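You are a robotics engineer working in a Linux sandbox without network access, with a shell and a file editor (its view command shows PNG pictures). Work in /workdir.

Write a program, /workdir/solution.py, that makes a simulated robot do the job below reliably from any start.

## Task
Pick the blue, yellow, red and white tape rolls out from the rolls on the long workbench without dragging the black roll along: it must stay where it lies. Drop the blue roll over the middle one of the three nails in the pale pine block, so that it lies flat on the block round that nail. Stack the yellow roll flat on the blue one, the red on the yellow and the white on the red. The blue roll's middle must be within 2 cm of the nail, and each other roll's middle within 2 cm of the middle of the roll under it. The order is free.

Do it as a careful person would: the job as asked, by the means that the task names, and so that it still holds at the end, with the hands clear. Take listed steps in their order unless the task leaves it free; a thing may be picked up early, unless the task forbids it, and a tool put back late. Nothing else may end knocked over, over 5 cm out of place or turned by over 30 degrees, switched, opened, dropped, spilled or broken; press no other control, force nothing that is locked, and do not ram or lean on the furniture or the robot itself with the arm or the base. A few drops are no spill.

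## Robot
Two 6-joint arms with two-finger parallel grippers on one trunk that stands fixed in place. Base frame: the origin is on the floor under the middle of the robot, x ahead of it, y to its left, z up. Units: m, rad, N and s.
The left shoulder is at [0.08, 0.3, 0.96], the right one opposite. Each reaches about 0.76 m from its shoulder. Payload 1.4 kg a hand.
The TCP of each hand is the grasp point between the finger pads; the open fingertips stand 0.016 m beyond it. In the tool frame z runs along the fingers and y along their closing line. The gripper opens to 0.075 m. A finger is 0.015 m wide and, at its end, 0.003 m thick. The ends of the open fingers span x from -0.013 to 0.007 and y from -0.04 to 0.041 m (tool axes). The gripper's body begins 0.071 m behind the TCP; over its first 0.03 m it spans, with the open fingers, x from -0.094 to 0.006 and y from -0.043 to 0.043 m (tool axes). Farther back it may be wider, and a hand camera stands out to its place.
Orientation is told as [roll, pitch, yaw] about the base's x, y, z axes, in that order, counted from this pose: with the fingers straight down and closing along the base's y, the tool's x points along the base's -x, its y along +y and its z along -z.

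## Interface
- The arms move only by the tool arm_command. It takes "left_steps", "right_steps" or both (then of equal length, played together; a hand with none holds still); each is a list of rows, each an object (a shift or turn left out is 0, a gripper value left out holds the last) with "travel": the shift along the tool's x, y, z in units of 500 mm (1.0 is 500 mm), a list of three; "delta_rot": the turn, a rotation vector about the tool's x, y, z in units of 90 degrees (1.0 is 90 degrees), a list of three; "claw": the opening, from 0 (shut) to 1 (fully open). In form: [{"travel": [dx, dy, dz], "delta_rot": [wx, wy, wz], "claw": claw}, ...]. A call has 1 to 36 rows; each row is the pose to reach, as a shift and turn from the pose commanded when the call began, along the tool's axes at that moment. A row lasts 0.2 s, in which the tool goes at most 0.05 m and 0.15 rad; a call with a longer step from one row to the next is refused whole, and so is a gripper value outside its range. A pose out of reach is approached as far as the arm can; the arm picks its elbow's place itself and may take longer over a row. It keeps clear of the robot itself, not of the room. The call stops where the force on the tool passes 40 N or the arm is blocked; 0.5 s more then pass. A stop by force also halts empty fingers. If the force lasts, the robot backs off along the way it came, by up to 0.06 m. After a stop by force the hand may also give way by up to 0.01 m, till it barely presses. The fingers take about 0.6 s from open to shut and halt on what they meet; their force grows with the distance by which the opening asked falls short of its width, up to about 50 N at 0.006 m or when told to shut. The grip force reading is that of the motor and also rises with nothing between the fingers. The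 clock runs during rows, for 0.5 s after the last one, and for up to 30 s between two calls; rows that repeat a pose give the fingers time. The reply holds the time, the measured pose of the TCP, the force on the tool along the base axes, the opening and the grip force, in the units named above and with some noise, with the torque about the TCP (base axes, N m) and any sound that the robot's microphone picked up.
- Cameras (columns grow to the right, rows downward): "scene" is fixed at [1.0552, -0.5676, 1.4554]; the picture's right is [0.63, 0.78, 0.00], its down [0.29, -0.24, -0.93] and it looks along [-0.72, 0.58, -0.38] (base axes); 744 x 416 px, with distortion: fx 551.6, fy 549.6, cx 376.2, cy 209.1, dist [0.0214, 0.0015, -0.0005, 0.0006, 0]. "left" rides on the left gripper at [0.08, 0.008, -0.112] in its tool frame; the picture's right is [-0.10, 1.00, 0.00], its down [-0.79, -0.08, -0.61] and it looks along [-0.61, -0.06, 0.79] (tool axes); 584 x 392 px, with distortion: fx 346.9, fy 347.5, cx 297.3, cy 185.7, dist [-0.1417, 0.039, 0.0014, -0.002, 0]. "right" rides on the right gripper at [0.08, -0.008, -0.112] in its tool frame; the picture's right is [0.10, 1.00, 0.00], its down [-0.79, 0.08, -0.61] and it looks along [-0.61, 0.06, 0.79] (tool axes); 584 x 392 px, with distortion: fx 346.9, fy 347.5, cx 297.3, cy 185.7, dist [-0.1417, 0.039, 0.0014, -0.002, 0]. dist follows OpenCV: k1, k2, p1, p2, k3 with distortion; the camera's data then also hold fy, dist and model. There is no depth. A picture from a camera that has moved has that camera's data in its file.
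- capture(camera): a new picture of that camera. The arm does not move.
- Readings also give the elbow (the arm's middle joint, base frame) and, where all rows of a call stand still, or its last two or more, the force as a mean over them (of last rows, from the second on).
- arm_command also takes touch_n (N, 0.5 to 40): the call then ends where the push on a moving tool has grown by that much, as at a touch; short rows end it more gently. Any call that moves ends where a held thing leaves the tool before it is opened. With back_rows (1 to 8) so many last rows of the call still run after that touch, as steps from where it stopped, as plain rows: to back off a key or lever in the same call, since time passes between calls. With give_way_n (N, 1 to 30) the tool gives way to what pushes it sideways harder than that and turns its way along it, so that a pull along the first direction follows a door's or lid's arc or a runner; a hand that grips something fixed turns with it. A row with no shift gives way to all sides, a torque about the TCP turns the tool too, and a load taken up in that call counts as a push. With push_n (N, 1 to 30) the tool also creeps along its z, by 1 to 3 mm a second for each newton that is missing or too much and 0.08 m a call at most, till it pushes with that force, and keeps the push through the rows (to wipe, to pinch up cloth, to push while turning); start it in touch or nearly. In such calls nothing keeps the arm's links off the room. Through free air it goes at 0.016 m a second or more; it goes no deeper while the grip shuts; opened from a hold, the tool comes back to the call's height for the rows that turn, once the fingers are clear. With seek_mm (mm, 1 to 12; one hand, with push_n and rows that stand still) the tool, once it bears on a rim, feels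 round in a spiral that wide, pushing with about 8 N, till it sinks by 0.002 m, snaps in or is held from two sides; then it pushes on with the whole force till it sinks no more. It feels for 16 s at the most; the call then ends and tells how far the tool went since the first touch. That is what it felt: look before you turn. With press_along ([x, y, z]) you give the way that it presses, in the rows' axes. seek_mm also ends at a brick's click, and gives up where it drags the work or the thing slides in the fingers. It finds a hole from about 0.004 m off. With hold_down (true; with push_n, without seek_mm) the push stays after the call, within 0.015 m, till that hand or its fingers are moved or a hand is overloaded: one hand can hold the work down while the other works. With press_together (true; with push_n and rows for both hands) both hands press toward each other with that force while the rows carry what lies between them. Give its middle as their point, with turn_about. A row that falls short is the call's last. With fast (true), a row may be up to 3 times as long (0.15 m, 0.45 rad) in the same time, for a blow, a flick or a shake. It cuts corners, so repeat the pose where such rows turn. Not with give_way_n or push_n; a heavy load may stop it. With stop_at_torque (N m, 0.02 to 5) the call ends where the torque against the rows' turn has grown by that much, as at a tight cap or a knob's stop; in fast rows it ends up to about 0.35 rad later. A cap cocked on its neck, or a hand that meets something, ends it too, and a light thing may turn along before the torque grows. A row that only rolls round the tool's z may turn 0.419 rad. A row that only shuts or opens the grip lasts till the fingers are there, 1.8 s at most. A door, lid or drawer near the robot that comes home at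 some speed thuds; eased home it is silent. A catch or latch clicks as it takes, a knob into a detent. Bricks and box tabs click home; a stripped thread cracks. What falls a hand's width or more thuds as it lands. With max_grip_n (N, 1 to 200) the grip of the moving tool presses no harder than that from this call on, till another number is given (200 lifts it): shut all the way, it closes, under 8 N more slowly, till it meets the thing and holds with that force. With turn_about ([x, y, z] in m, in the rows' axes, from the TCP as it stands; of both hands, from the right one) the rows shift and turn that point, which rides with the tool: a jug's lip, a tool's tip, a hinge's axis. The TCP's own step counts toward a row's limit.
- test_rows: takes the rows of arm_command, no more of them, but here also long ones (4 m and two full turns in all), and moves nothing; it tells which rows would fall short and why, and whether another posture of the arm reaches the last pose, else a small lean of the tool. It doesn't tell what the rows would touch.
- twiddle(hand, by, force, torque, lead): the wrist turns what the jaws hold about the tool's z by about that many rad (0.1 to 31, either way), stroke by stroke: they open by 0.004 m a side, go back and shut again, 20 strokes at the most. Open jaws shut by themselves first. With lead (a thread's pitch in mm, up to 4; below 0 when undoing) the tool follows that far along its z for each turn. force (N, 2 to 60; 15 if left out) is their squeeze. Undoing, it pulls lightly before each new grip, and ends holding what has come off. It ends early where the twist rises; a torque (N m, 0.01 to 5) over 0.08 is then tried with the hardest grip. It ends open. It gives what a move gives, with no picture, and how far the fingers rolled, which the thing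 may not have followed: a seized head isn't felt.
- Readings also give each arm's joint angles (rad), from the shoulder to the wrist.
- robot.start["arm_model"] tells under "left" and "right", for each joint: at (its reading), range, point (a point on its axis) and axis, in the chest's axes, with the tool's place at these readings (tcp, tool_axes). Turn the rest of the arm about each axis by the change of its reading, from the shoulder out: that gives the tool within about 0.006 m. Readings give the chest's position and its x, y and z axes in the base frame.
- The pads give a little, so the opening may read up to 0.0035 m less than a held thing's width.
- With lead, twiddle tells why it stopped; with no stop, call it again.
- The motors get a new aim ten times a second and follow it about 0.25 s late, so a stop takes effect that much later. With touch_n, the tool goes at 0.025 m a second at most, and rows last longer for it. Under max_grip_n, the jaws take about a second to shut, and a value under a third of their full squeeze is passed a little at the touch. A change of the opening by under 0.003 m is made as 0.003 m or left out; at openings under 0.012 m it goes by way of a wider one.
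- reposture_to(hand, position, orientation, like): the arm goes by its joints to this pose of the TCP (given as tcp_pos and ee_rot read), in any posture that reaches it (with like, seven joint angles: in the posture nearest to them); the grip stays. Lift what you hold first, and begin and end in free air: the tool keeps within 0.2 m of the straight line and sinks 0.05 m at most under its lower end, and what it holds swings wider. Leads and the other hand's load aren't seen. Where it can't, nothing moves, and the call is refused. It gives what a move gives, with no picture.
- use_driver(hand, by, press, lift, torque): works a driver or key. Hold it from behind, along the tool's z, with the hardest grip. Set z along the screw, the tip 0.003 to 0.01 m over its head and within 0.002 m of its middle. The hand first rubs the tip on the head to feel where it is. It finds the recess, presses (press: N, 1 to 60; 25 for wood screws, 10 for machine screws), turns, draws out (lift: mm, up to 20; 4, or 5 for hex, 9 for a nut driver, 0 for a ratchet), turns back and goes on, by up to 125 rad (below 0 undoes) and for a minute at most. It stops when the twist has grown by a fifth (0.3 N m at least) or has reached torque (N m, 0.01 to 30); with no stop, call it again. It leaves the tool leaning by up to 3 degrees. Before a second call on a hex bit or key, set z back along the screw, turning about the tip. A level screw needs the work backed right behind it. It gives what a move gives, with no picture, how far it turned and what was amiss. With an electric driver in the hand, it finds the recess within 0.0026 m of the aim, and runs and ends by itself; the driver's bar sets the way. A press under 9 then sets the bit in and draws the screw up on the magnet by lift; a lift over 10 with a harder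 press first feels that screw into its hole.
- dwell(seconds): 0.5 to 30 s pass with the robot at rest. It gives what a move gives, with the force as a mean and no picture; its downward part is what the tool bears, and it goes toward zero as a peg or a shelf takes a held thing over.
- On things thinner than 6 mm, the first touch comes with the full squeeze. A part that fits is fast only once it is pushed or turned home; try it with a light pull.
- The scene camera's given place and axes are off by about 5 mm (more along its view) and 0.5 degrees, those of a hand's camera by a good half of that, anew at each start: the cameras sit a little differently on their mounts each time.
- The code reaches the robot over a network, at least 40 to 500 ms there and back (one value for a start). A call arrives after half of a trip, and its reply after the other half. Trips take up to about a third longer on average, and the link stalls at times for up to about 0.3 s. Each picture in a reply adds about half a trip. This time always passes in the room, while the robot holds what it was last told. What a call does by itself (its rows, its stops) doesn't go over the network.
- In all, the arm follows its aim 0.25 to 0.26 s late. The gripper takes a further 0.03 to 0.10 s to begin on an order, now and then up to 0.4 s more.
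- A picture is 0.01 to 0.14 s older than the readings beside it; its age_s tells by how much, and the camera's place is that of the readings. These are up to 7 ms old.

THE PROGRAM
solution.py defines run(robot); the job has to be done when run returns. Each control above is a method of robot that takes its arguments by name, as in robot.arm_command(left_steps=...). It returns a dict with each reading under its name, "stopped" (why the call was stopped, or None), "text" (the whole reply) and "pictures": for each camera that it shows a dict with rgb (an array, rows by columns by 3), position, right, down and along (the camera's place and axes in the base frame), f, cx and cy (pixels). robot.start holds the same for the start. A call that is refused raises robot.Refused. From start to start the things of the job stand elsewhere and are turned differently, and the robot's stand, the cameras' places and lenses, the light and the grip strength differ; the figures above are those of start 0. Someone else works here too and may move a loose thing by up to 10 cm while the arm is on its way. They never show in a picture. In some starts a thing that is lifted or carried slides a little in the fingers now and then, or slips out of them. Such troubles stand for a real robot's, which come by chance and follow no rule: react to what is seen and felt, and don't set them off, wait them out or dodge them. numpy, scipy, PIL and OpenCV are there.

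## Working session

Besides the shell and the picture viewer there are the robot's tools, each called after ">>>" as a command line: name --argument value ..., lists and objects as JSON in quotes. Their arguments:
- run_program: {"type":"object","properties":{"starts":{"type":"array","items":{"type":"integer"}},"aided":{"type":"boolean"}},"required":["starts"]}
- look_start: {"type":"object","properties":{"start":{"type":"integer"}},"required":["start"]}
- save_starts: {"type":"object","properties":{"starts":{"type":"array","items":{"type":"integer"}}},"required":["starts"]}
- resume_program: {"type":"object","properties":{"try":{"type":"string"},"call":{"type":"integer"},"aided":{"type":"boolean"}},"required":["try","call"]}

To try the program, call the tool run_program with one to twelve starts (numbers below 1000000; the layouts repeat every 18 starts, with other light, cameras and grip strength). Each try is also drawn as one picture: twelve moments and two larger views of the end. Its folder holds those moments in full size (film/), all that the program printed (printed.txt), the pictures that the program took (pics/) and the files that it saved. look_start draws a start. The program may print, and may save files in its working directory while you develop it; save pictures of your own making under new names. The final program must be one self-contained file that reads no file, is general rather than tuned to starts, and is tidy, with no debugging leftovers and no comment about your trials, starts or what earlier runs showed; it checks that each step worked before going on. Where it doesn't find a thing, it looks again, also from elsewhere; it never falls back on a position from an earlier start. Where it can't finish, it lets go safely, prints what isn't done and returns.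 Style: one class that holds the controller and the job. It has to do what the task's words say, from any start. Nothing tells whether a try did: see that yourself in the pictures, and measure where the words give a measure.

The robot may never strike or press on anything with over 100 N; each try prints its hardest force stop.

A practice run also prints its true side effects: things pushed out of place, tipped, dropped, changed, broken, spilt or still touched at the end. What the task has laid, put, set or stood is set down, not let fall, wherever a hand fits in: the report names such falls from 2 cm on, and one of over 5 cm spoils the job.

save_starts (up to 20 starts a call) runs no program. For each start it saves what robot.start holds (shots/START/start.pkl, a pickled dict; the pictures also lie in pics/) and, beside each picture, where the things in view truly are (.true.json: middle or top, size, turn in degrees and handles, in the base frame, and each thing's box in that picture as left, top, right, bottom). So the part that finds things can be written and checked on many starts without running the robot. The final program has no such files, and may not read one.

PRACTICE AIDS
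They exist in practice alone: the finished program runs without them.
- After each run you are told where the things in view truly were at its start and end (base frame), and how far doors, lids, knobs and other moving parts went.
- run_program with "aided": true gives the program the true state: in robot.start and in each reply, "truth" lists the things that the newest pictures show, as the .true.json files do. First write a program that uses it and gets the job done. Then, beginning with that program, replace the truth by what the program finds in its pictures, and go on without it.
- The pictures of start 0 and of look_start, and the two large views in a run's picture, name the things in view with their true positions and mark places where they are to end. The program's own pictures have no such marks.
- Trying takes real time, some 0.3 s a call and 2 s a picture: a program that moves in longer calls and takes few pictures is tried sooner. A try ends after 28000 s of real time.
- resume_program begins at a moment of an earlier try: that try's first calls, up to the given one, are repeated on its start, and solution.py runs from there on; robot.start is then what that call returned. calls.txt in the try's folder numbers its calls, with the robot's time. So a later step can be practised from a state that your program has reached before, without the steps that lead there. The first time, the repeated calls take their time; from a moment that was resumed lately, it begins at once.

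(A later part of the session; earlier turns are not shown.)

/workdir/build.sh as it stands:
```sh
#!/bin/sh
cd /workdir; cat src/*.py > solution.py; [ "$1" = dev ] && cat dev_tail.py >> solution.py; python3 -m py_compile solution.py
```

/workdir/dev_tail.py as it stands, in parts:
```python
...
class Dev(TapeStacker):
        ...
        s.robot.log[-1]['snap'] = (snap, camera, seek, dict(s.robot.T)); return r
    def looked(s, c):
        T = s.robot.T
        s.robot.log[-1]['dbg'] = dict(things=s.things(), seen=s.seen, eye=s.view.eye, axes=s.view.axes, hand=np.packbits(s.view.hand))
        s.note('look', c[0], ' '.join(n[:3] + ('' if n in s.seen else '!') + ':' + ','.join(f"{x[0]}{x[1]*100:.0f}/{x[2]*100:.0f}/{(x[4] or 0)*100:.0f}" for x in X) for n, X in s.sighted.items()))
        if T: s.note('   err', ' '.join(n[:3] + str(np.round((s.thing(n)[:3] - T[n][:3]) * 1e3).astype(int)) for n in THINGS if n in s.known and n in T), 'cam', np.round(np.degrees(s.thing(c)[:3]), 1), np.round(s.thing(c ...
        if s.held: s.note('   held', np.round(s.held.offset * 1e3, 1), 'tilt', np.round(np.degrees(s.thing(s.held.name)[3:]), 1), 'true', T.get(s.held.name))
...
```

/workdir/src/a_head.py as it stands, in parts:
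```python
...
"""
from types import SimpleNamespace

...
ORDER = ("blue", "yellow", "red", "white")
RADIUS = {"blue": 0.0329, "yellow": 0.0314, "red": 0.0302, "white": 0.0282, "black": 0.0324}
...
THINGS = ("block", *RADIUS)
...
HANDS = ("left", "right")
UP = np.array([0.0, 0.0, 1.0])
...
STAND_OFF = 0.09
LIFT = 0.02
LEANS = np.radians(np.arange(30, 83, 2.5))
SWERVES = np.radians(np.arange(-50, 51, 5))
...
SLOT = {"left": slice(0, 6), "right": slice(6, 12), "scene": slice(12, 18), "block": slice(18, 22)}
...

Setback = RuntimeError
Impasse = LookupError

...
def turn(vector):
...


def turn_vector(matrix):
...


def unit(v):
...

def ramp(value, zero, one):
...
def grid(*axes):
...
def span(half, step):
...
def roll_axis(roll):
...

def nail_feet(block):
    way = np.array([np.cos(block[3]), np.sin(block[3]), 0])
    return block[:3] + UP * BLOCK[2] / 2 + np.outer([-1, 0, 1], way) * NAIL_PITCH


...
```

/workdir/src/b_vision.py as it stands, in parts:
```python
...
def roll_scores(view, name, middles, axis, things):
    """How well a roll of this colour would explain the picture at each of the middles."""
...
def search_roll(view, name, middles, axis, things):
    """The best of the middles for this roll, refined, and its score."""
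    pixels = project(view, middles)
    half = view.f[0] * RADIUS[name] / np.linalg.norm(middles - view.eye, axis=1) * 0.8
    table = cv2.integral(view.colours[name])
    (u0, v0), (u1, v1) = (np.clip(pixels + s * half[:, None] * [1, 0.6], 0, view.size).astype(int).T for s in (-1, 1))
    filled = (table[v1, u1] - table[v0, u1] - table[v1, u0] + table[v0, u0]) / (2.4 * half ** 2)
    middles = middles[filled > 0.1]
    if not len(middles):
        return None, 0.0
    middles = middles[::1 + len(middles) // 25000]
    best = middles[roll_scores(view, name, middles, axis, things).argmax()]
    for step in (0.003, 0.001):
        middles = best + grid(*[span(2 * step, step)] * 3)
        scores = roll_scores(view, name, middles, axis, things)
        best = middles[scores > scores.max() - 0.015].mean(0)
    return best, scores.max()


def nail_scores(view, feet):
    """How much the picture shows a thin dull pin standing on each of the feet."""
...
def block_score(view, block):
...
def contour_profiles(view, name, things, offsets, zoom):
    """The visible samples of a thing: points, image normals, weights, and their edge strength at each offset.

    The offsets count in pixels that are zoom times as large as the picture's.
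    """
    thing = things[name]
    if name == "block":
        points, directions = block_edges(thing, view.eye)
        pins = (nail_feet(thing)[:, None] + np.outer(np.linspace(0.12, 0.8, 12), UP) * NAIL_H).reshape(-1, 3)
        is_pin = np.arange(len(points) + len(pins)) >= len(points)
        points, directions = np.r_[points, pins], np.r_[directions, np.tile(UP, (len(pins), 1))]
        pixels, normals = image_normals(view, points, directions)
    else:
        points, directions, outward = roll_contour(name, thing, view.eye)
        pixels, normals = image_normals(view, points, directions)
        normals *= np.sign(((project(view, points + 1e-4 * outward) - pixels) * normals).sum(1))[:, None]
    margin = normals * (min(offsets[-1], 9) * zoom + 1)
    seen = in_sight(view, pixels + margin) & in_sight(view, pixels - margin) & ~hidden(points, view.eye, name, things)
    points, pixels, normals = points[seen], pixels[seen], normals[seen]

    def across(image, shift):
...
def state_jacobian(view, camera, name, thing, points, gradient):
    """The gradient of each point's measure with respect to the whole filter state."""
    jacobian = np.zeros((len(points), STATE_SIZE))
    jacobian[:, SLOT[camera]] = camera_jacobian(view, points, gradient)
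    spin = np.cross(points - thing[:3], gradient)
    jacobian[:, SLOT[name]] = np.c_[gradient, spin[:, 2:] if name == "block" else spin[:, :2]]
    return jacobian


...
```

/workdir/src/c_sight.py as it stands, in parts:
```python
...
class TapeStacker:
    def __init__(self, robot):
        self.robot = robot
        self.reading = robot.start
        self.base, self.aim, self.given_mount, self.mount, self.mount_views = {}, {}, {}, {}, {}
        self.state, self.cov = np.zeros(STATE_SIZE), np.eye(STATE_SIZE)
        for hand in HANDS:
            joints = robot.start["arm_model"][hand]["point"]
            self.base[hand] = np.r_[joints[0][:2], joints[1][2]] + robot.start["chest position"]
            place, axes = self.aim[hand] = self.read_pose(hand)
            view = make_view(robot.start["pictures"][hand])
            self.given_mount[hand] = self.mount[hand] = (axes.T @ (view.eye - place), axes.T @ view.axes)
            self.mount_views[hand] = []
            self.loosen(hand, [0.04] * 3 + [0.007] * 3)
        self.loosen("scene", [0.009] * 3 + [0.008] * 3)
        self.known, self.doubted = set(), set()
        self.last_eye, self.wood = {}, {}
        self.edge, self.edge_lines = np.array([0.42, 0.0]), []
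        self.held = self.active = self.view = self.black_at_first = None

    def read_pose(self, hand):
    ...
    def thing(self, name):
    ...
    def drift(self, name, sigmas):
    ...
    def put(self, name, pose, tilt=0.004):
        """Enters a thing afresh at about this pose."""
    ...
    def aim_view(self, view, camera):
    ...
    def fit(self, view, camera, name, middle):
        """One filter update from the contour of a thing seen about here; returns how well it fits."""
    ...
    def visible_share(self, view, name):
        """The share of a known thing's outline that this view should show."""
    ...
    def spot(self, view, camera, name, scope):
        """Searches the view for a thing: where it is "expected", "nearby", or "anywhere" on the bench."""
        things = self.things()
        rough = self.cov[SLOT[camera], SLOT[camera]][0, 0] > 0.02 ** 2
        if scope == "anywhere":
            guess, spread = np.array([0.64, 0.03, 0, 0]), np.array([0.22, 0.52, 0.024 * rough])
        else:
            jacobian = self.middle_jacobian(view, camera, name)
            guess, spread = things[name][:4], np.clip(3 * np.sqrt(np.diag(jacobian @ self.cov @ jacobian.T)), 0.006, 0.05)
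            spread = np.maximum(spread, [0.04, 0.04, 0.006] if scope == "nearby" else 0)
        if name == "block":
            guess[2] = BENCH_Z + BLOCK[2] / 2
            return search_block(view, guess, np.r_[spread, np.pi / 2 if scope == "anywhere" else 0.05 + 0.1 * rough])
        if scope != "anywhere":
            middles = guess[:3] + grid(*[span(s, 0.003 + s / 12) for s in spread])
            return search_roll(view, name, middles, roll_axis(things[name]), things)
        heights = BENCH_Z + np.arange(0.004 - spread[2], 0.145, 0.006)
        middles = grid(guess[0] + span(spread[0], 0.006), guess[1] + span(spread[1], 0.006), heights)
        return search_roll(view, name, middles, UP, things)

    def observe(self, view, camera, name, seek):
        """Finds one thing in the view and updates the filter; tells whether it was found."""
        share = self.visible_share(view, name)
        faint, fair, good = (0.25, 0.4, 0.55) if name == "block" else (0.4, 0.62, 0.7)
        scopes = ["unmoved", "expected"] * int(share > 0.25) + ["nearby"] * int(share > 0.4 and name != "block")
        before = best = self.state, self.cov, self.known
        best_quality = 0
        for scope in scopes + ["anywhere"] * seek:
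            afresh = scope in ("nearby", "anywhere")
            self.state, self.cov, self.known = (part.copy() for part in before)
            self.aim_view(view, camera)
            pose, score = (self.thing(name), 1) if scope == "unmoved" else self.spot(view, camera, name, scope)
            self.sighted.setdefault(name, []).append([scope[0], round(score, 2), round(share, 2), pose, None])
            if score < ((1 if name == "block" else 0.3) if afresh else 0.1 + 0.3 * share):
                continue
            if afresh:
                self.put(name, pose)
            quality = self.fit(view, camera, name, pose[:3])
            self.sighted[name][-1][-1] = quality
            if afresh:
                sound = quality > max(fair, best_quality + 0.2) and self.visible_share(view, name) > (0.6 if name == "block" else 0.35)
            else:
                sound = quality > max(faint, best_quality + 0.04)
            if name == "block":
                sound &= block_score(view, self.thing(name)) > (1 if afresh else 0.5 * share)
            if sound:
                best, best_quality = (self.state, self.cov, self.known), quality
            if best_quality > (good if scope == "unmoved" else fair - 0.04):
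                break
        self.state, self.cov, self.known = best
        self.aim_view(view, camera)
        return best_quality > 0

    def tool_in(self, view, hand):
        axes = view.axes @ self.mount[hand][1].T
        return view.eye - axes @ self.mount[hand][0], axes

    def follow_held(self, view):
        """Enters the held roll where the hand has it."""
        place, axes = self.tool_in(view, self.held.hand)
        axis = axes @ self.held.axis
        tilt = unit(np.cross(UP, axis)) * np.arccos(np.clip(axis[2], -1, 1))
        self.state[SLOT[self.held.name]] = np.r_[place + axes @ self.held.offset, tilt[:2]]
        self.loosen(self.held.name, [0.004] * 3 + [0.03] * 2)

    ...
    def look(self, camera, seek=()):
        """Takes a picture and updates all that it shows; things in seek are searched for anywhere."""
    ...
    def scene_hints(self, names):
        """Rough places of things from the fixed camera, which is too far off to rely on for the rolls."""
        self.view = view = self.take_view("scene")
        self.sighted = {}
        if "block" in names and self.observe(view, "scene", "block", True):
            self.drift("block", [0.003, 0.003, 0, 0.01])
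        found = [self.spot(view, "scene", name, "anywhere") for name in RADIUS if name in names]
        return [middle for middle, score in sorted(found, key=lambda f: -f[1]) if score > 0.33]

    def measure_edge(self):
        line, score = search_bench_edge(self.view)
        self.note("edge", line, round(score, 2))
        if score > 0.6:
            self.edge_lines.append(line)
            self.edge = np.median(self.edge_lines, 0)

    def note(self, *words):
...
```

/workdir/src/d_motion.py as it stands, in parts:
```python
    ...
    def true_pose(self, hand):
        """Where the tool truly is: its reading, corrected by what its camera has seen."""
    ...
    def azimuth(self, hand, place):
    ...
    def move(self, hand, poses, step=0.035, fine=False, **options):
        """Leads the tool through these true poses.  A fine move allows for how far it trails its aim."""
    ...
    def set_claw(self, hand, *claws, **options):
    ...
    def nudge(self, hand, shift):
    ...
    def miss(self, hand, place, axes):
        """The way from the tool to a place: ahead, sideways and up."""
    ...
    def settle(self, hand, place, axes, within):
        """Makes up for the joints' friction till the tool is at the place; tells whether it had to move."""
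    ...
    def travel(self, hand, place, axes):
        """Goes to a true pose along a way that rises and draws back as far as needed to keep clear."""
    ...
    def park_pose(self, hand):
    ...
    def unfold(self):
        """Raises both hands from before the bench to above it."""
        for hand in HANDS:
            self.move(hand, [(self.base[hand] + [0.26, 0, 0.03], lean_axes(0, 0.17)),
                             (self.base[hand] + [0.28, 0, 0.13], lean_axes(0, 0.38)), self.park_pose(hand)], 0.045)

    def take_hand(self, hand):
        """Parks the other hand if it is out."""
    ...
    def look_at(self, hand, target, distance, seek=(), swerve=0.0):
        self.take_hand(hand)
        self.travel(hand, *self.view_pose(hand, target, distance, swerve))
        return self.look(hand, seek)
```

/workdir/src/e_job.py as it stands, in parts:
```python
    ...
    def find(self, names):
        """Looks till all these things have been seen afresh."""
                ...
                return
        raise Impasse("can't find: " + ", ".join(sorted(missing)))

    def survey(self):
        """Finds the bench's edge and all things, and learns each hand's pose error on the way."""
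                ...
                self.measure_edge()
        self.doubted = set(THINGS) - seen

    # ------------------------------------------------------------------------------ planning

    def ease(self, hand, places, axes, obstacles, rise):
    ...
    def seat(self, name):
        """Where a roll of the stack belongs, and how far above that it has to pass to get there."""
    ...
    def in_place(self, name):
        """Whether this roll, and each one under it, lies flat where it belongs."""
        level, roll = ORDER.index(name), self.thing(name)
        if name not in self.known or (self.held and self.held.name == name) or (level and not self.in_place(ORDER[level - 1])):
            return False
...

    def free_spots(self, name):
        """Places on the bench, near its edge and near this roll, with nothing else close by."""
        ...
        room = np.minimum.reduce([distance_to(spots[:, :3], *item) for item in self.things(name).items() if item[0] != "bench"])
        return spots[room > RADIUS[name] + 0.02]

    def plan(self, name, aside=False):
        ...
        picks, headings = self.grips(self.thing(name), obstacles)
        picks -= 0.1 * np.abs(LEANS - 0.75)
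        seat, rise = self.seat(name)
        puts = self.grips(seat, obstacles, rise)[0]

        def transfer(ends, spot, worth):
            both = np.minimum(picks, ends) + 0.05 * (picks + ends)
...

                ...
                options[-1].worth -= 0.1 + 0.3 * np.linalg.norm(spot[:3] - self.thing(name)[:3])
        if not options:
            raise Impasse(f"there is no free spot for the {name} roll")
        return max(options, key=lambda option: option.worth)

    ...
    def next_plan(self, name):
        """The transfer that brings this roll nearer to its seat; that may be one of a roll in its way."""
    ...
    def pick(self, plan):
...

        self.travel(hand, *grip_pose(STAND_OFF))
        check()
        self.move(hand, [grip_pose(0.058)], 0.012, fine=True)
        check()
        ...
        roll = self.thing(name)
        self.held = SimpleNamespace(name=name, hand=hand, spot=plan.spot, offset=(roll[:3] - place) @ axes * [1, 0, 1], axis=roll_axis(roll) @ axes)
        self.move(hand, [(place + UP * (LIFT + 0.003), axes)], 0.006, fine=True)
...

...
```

```bash
cd /workdir; python3 - <<'E'
s=open('src/a_head.py').read()
s=s.replace('''def nail_feet(''','''def tilt_of(axis):
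    return (unit(np.cross(UP, axis)) * np.arccos(np.clip(axis[2], -1, 1)))[:2]


def nail_feet(''')
s=s.replace('''Setback = RuntimeError
Impasse = LookupError''','''Setback = RuntimeError      # A step went wrong; the job goes on after a fresh look.
Impasse = LookupError       # There is no way on.''')
open('src/a_head.py','w').write(s)

s=open('src/b_vision.py').read()
s=s.replace('''    return best, scores.max()


def nail_scores(''','''    return np.r_[best, tilt_of(axis)], scores.max()


def search_tilted_roll(view, name, middle, things):
    """The best pose of a roll that shows about at this middle and may lie at any slant, and its score."""
    middles = middle + grid(span(0.012, 0.006), span(0.012, 0.006), [0]) @ view.axes.T
    middles = (middles + np.outer(span(0.048, 0.008), unit(middle - view.eye))[:, None]).reshape(-1, 3)
    tilts = grid(span(1.5, 0.25), span(1.5, 0.25))
    axes = turn(np.c_[tilts, np.zeros(len(tilts))][np.linalg.norm(tilts, axis=1) < 1.65]) @ UP
    scores = np.array([roll_scores(view, name, middles, axis, things) for axis in axes])
    i, j = np.unravel_index(scores.argmax(), scores.shape)
    return search_roll(view, name, middles[[j]], axes[i], things)


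def nail_scores(''')
s=s.replace('''    spin = np.cross(points - thing[:3], gradient)
    jacobian[:, SLOT[name]] = np.c_[gradient, spin[:, 2:] if name == "block" else spin[:, :2]]
''','''    if name == "block":
        spins = UP[None]
    else:
        tilt = np.r_[thing[3:], 0]
        spins = turn_vector(turn(tilt + 1e-5 * np.eye(3)[:2]) @ turn(-tilt)) / 1e-5
    jacobian[:, SLOT[name]] = np.c_[gradient, np.cross(points - thing[:3], gradient) @ spins.T]
''')
open('src/b_vision.py','w').write(s)

s=open('src/c_sight.py').read()
s=s.replace('''        self.held = self.active = self.view = self.black_at_first = None
''','''        self.held = self.active = self.view = None
        self.attempts = []
''')
s=s.replace('''        """Searches the view for a thing: where it is "expected", "nearby", or "anywhere" on the bench."""
        things = self.things()
''','''        """Searches the view for a thing: where it is "expected", "nearby", "anywhere" on the bench, or "tilted"."""
        things = self.things()
        if scope == "tilted":
            pose = things[name] if self.holds(name) else self.spot(view, camera, name, "anywhere")[0]
            return (None, 0) if pose is None else search_tilted_roll(view, name, pose[:3], things)
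''')
a=s.index("    def observe(self");b=s.index("    def tool_in(")
s=s[:a]+'''    def observe(self, view, camera, name, seek):
        """Finds one thing in the view and updates the filter; tells whether it was found."""
        share, is_roll, held = self.visible_share(view, name), name != "block", self.holds(name)
        faint, fair, good = (0.4, 0.62, 0.7) if is_roll else (0.25, 0.4, 0.55)
        scopes = {"unmoved": share > 0.25, "expected": share > 0.25, "nearby": is_roll and share > 0.4,
                  "anywhere": seek, "tilted": is_roll and (held or (seek and name in self.known))}
        before = best = self.state, self.cov, self.known
        best_quality = 0
        for scope in filter(scopes.get, scopes):
            afresh = scope not in ("unmoved", "expected")
            self.state, self.cov, self.known = (part.copy() for part in before)
            self.aim_view(view, camera)
            pose, score = (self.thing(name), 1) if scope == "unmoved" else self.spot(view, camera, name, scope)
            self.sighted.setdefault(name, []).append([scope[0], round(score, 2), round(share, 2), pose, None])
            if score < ((0.3 if is_roll else 1) if afresh else 0.1 + 0.3 * share):
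                continue
            if afresh:
                self.put(name, pose, 0.15 if held or pose[3:].any() else 0.004)
            quality = self.fit(view, camera, name, pose[:3])
            self.sighted[name][-1][-1] = quality
            if afresh:
                sound = quality > max(fair, best_quality + 0.15) and self.visible_share(view, name) > (0.35 if is_roll else 0.6)
            else:
                sound = quality > max(faint, best_quality + 0.04)
            if sound and (is_roll or block_score(view, self.thing(name)) > (1 if afresh else 0.5 * share)):
                best, best_quality = (self.state, self.cov, self.known), quality
            if best_quality > (good if scope == "unmoved" or seek else fair - 0.04):
                break
        self.state, self.cov, self.known = best
        self.aim_view(view, camera)
        return best_quality > 0

    def holds(self, name):
        return self.held is not None and self.held.name == name

'''+s[b:]
s=s.replace('''        axis = axes @ self.held.axis
        tilt = unit(np.cross(UP, axis)) * np.arccos(np.clip(axis[2], -1, 1))
        self.state[SLOT[self.held.name]] = np.r_[place + axes @ self.held.offset, tilt[:2]]
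''','''        self.state[SLOT[self.held.name]] = np.r_[place + axes @ self.held.offset, tilt_of(axes @ self.held.axis)]
''')
s=s.replace('''        return [middle for middle, score in sorted(found, key=lambda f: -f[1]) if score > 0.33]
''','''        return [pose[:3] for pose, score in sorted(found, key=lambda f: -f[1]) if score > 0.33]
''')
s=s.replace('''            self.drift("block", [0.003, 0.003, 0, 0.01])
''','''            self.drift("block", [0.003, 0.003, 0, 0.01])
        self.seen = set()
        self.looked("scene")
''')
s=s.replace('''    def measure_edge(self):''','''    def check_block(self):
        """Makes sure with the fixed camera that the block lies where it did."""
        block, stack = self.thing("block"), [name for name in ORDER if self.in_place(name)]
        before = self.state.copy(), self.cov.copy()
        self.scene_hints({"block"})
        shift = self.thing("block") - block
        if np.linalg.norm(shift[:2]) < 0.01 and abs(np.sin(shift[3])) < 0.08:
            self.state, self.cov = before
            return
        for name in stack:
            self.put(name, self.thing(name)[:3] + shift[:3])
        self.doubted.update(stack)
        raise Setback("the block has been moved")

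    def measure_edge(self):''')
open('src/c_sight.py','w').write(s)

s=open('src/e_job.py').read()
s=s.replace('''(self.held and self.held.name == name)''','self.holds(name)')
s=s.replace('''        picks -= 0.1 * np.abs(LEANS - 0.75)
''','''        picks -= 0.1 * np.abs(LEANS - 0.75)
        for earlier in self.attempts:
            if earlier.name == name:
                picks[HANDS.index(earlier.hand)] -= 0.1 * ramp(np.abs(LEANS - earlier.lean), 0.15, 0)
''')
s=s.replace('''        self.take_hand(hand)

        def grip_pose''','''        self.attempts.append(plan)
        self.take_hand(hand)

        def grip_pose''')
s=s.replace('''        self.travel(hand, *grip_pose(STAND_OFF))
        check()''','''        self.travel(hand, *grip_pose(STAND_OFF))
        self.check_block()
        check()''')
a=s.index("        self.held = SimpleNamespace(")
s=s[:a]+'''        self.held = SimpleNamespace(name=name, hand=hand, spot=plan.spot, setbacks=0,
                                    offset=(roll[:3] - place) @ axes * [1, 0, 1], axis=roll_axis(roll) @ axes)
        self.move(hand, [(place + UP * (LIFT + 0.003), axes)], 0.006, fine=True)
        self.look_in_hand()

    def look_in_hand(self):
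        seen = self.look(self.held.hand)
        if self.held.name not in seen and self.visible_share(self.view, self.held.name) > 0.35:
            raise Setback(f"the {self.held.name} roll doesn't sit in the fingers as it did")
        return seen

    def goal(self, spot):
        """Where the held roll is to lie, on a spot or else on the stack, and how high it has to pass."""
        return self.seat(self.held.name) if spot is None else (spot, LIFT)

    def put_poses(self, spot, headings, above):
        """Tool poses that have the held roll flat and this far above its goal."""
        axis = self.held.axis
        ahead = unit(np.array([0, 0, 1]) - axis * axis[2])
        axes = turn(np.multiply.outer(headings, UP)) @ np.array([ahead, np.cross(axis, ahead), axis])
        return self.goal(spot)[0][:3] + UP * above - axes @ self.held.offset, axes

    def put_ease(self, spot):
        """The ease of the best way to lay the held roll at its goal, and the heading for it."""
        hand, (place, rise) = self.held.hand, self.goal(spot)
        headings = self.azimuth(hand, place) + SWERVES
        eases = self.ease(hand, *self.put_poses(spot, headings, 0), self.things(self.held.name), rise) - 0.1 * np.abs(SWERVES)
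        return eases.max(), headings[eases.argmax()]

    def spare_spot(self):
        """A near free spot where the held roll can be set down."""
        place = self.true_pose(self.held.hand)[0]
        return max(self.free_spots(self.held.name), key=lambda spot: min(self.put_ease(spot)[0], 0.7) - np.linalg.norm(spot[:3] - place))

    def put_down(self):
        held, hand = self.held, self.held.hand
        if self.put_ease(held.spot)[0] < 0.05:
            held.spot = self.spare_spot()
        ease, heading = self.put_ease(held.spot)
        rise = self.goal(held.spot)[1]
        support = (("block",) + ORDER)[ORDER.index(held.name)] if held.spot is None else "block"
        self.note("put ease %.2f" % ease, held.spot)

        def pose(above):
            return self.put_poses(held.spot, heading, above)

        def check():
            if support not in self.look_in_hand() and support != "block" and self.visible_share(self.view, support) > 0.3:
                self.doubted.add(support)
                raise Setback(f"the {support} roll isn't where it was")

        self.travel(hand, *pose(rise + 0.004))
        self.check_block()
        for _ in range(3):
            check()
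            if not self.settle(hand, *pose(rise), [0.004, 0.004, 0.009]):
                break
        self.move(hand, [pose(0.007)], 0.006, fine=True)
        check()
        self.settle(hand, *pose(0.007), [0.003, 0.003, 0.009])
        for _ in range(4):
            gap = -self.miss(hand, *pose(0))[2]
            self.note("gap %.1f" % (gap * 1000))
            if gap < 0.0015:
                break
            self.nudge(hand, -UP * np.clip(gap, 0.002, 0.005))
        self.attempts = []
        self.let_go(hand)

    def let_go(self, hand):
        """Opens the fingers and draws them back the way they point."""
        place, axes = self.true_pose(hand)
        if self.held:
            self.put(self.held.name, place + axes @ self.held.offset)
            self.doubted.add(self.held.name)
        self.held = None
        self.set_claw(hand, 1, 1)
        self.move(hand, [(place + UP * 0.003, axes), (place - 0.06 * axes[:, 2] + UP * 0.006, axes)], 0.01, fine=True)
        self.look(hand)

    def recover(self):
        """Brings the working hand into the clear after a setback."""
        hand, held = self.active, self.held
        if hand is None:
            return
        if held is None or self.reading[hand + "_opening"] < RADIUS[held.name]:
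            self.let_go(hand)
            return
        place, axes = self.true_pose(hand)
        self.move(hand, [(place + UP * 0.01 - 0.01 * axes[:, 2], axes)], 0.01, fine=True)
        held.setbacks += 1
        if held.setbacks > 1 or self.doubted & set(ORDER[:ORDER.index(held.name)]):
            held.spot = self.spare_spot()

    # ------------------------------------------------------------------------------ the job

    def step(self):
        """Does the next thing that is needed; tells whether the job was found done."""
        if self.held:
            self.put_down()
        elif not self.known - {"block"}:
            self.survey()
        elif self.doubted:
            self.find(self.doubted)
        elif not self.in_place(ORDER[-1]):
            plan = self.next_plan(next(name for name in ORDER if not self.in_place(name)))
            self.note("plan", plan.name, plan.hand, np.round(np.degrees([plan.lean, plan.heading])), plan.spot, round(plan.ease, 2), round(plan.worth, 2))
            self.pick(plan)
        else:
            self.find(THINGS)
            self.take_hand(None)
            return self.in_place(ORDER[-1])
        return False

    def wind_up(self):
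        """Sets down what is held and parks the hand; tells whether that is done."""
        if self.held:
            self.held.spot = self.spare_spot()
            self.put_down()
        self.take_hand(None)
        return True

    def persist(self, step, tries):
        """Repeats a step till it reports success, and recovers from each setback on the way."""
        trouble = False
        for _ in range(tries):
            try:
                if trouble:
                    trouble = False
                    self.recover()
                if step():
                    return
            except (Setback, self.robot.Refused) as setback:
                print("Setback:", setback)
                self.note("SETBACK", setback)
                trouble = True
        raise Impasse("too many setbacks")

    def work(self):
        try:
            self.persist(self.unfold, 3)
            self.persist(self.step, 45)
            print("Done: the four rolls are stacked round the middle nail.")
        except Impasse as impasse:
            undone = [name for name in ORDER if "block" not in self.known or not self.in_place(name)]
            print(f"Not done, as {impasse}.  Rolls not in their place: {', '.join(undone) or 'none known'}.")
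            with suppress(Impasse):
                self.persist(self.wind_up, 4)


def run(robot):
    TapeStacker(robot).work()
'''
s=s.replace('''        return spots[room > RADIUS[name] + 0.02]
''','''        if room.max() < RADIUS[name] + 0.02:
            raise Impasse(f"there is no free spot for the {name} roll")
        return spots[room >= RADIUS[name] + 0.02]
''').replace('''        if not options:
            raise Impasse(f"there is no free spot for the {name} roll")
''','').replace('''raise Impasse("can't find: " + ", ".join(sorted(missing)))''','''raise Impasse("these can't be found: " + ", ".join(sorted(missing)))''').replace('"too many setbacks"','"there were too many setbacks"')
open('src/e_job.py','w').write(s)
s=open('src/d_motion.py').read()
s=s.replace('''self.park_pose(hand)], 0.045)
''','''self.park_pose(hand)], 0.045)
        return True
''')
open('src/d_motion.py','w').write(s)
s=open('src/a_head.py').read()
s=s.replace("from types import","from contextlib import suppress\nfrom types import")
open('src/a_head.py','w').write(s)
s=open('dev_tail.py').read()
s=s.replace("    def looked(s, c):","""    def check_block(s):
        snap = copy.deepcopy({k: v for k, v in s.__dict__.items() if k not in ('robot', 'view', 'out', 'mount_views', 'reading', 'sighted', 'seen')})
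        try: super().check_block()
        finally: s.robot.log[-1]['snap'] = (snap, 'scene', {'block'}, dict(s.robot.T))
    def looked(s, c):""")
open('dev_tail.py','w').write(s)
E
./build.sh dev; python3 t_look.py true
```

```text
dt 0.25
block 283 unseen 19 unseen60 3 gross 1 err [1.5 2.6] q [0.27 0.32 0.4  0.49]
blue 299 unseen 0 unseen60 0 gross 1 err [0.7 2.3] q [0.56 0.67 0.81 0.89]
yellow 330 unseen 0 unseen60 0 gross 0 err [0.8 1.9] q [0.6  0.71 0.83 0.88]
red 314 unseen 0 unseen60 0 gross 10 err [0.8 3.1] q [0.58 0.68 0.83 0.91]
white 420 unseen 0 unseen60 0 gross 0 err [0.7 2.2] q [0.62 0.67 0.75 0.82]
black 414 unseen 2 unseen60 1 gross 5 err [1.3 3.1] q [0.59 0.65 0.75 0.81]
```

```bash
cd /workdir; python3 - <<'E'
s=open('src/c_sight.py').read()
s=s.replace("0.15 if held or pose[3:].any() else 0.004","0.15 if held or np.linalg.norm(pose[3:]) > 0.1 else 0.004")
open('src/c_sight.py','w').write(s)
s=open('src/e_job.py').read()
s=s.replace('''        elif not self.known - {"block"}:
            self.survey()
''','').replace('''            self.persist(self.unfold, 3)
''','''            self.persist(self.unfold, 3)
            self.persist(self.survey, 3)
''').replace('''        self.doubted = set(THINGS) - seen

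''','''        self.doubted = set(THINGS) - seen
        return True

''')
open('src/e_job.py','w').write(s)
E
./build.sh dev
```

```text
(no output)
```

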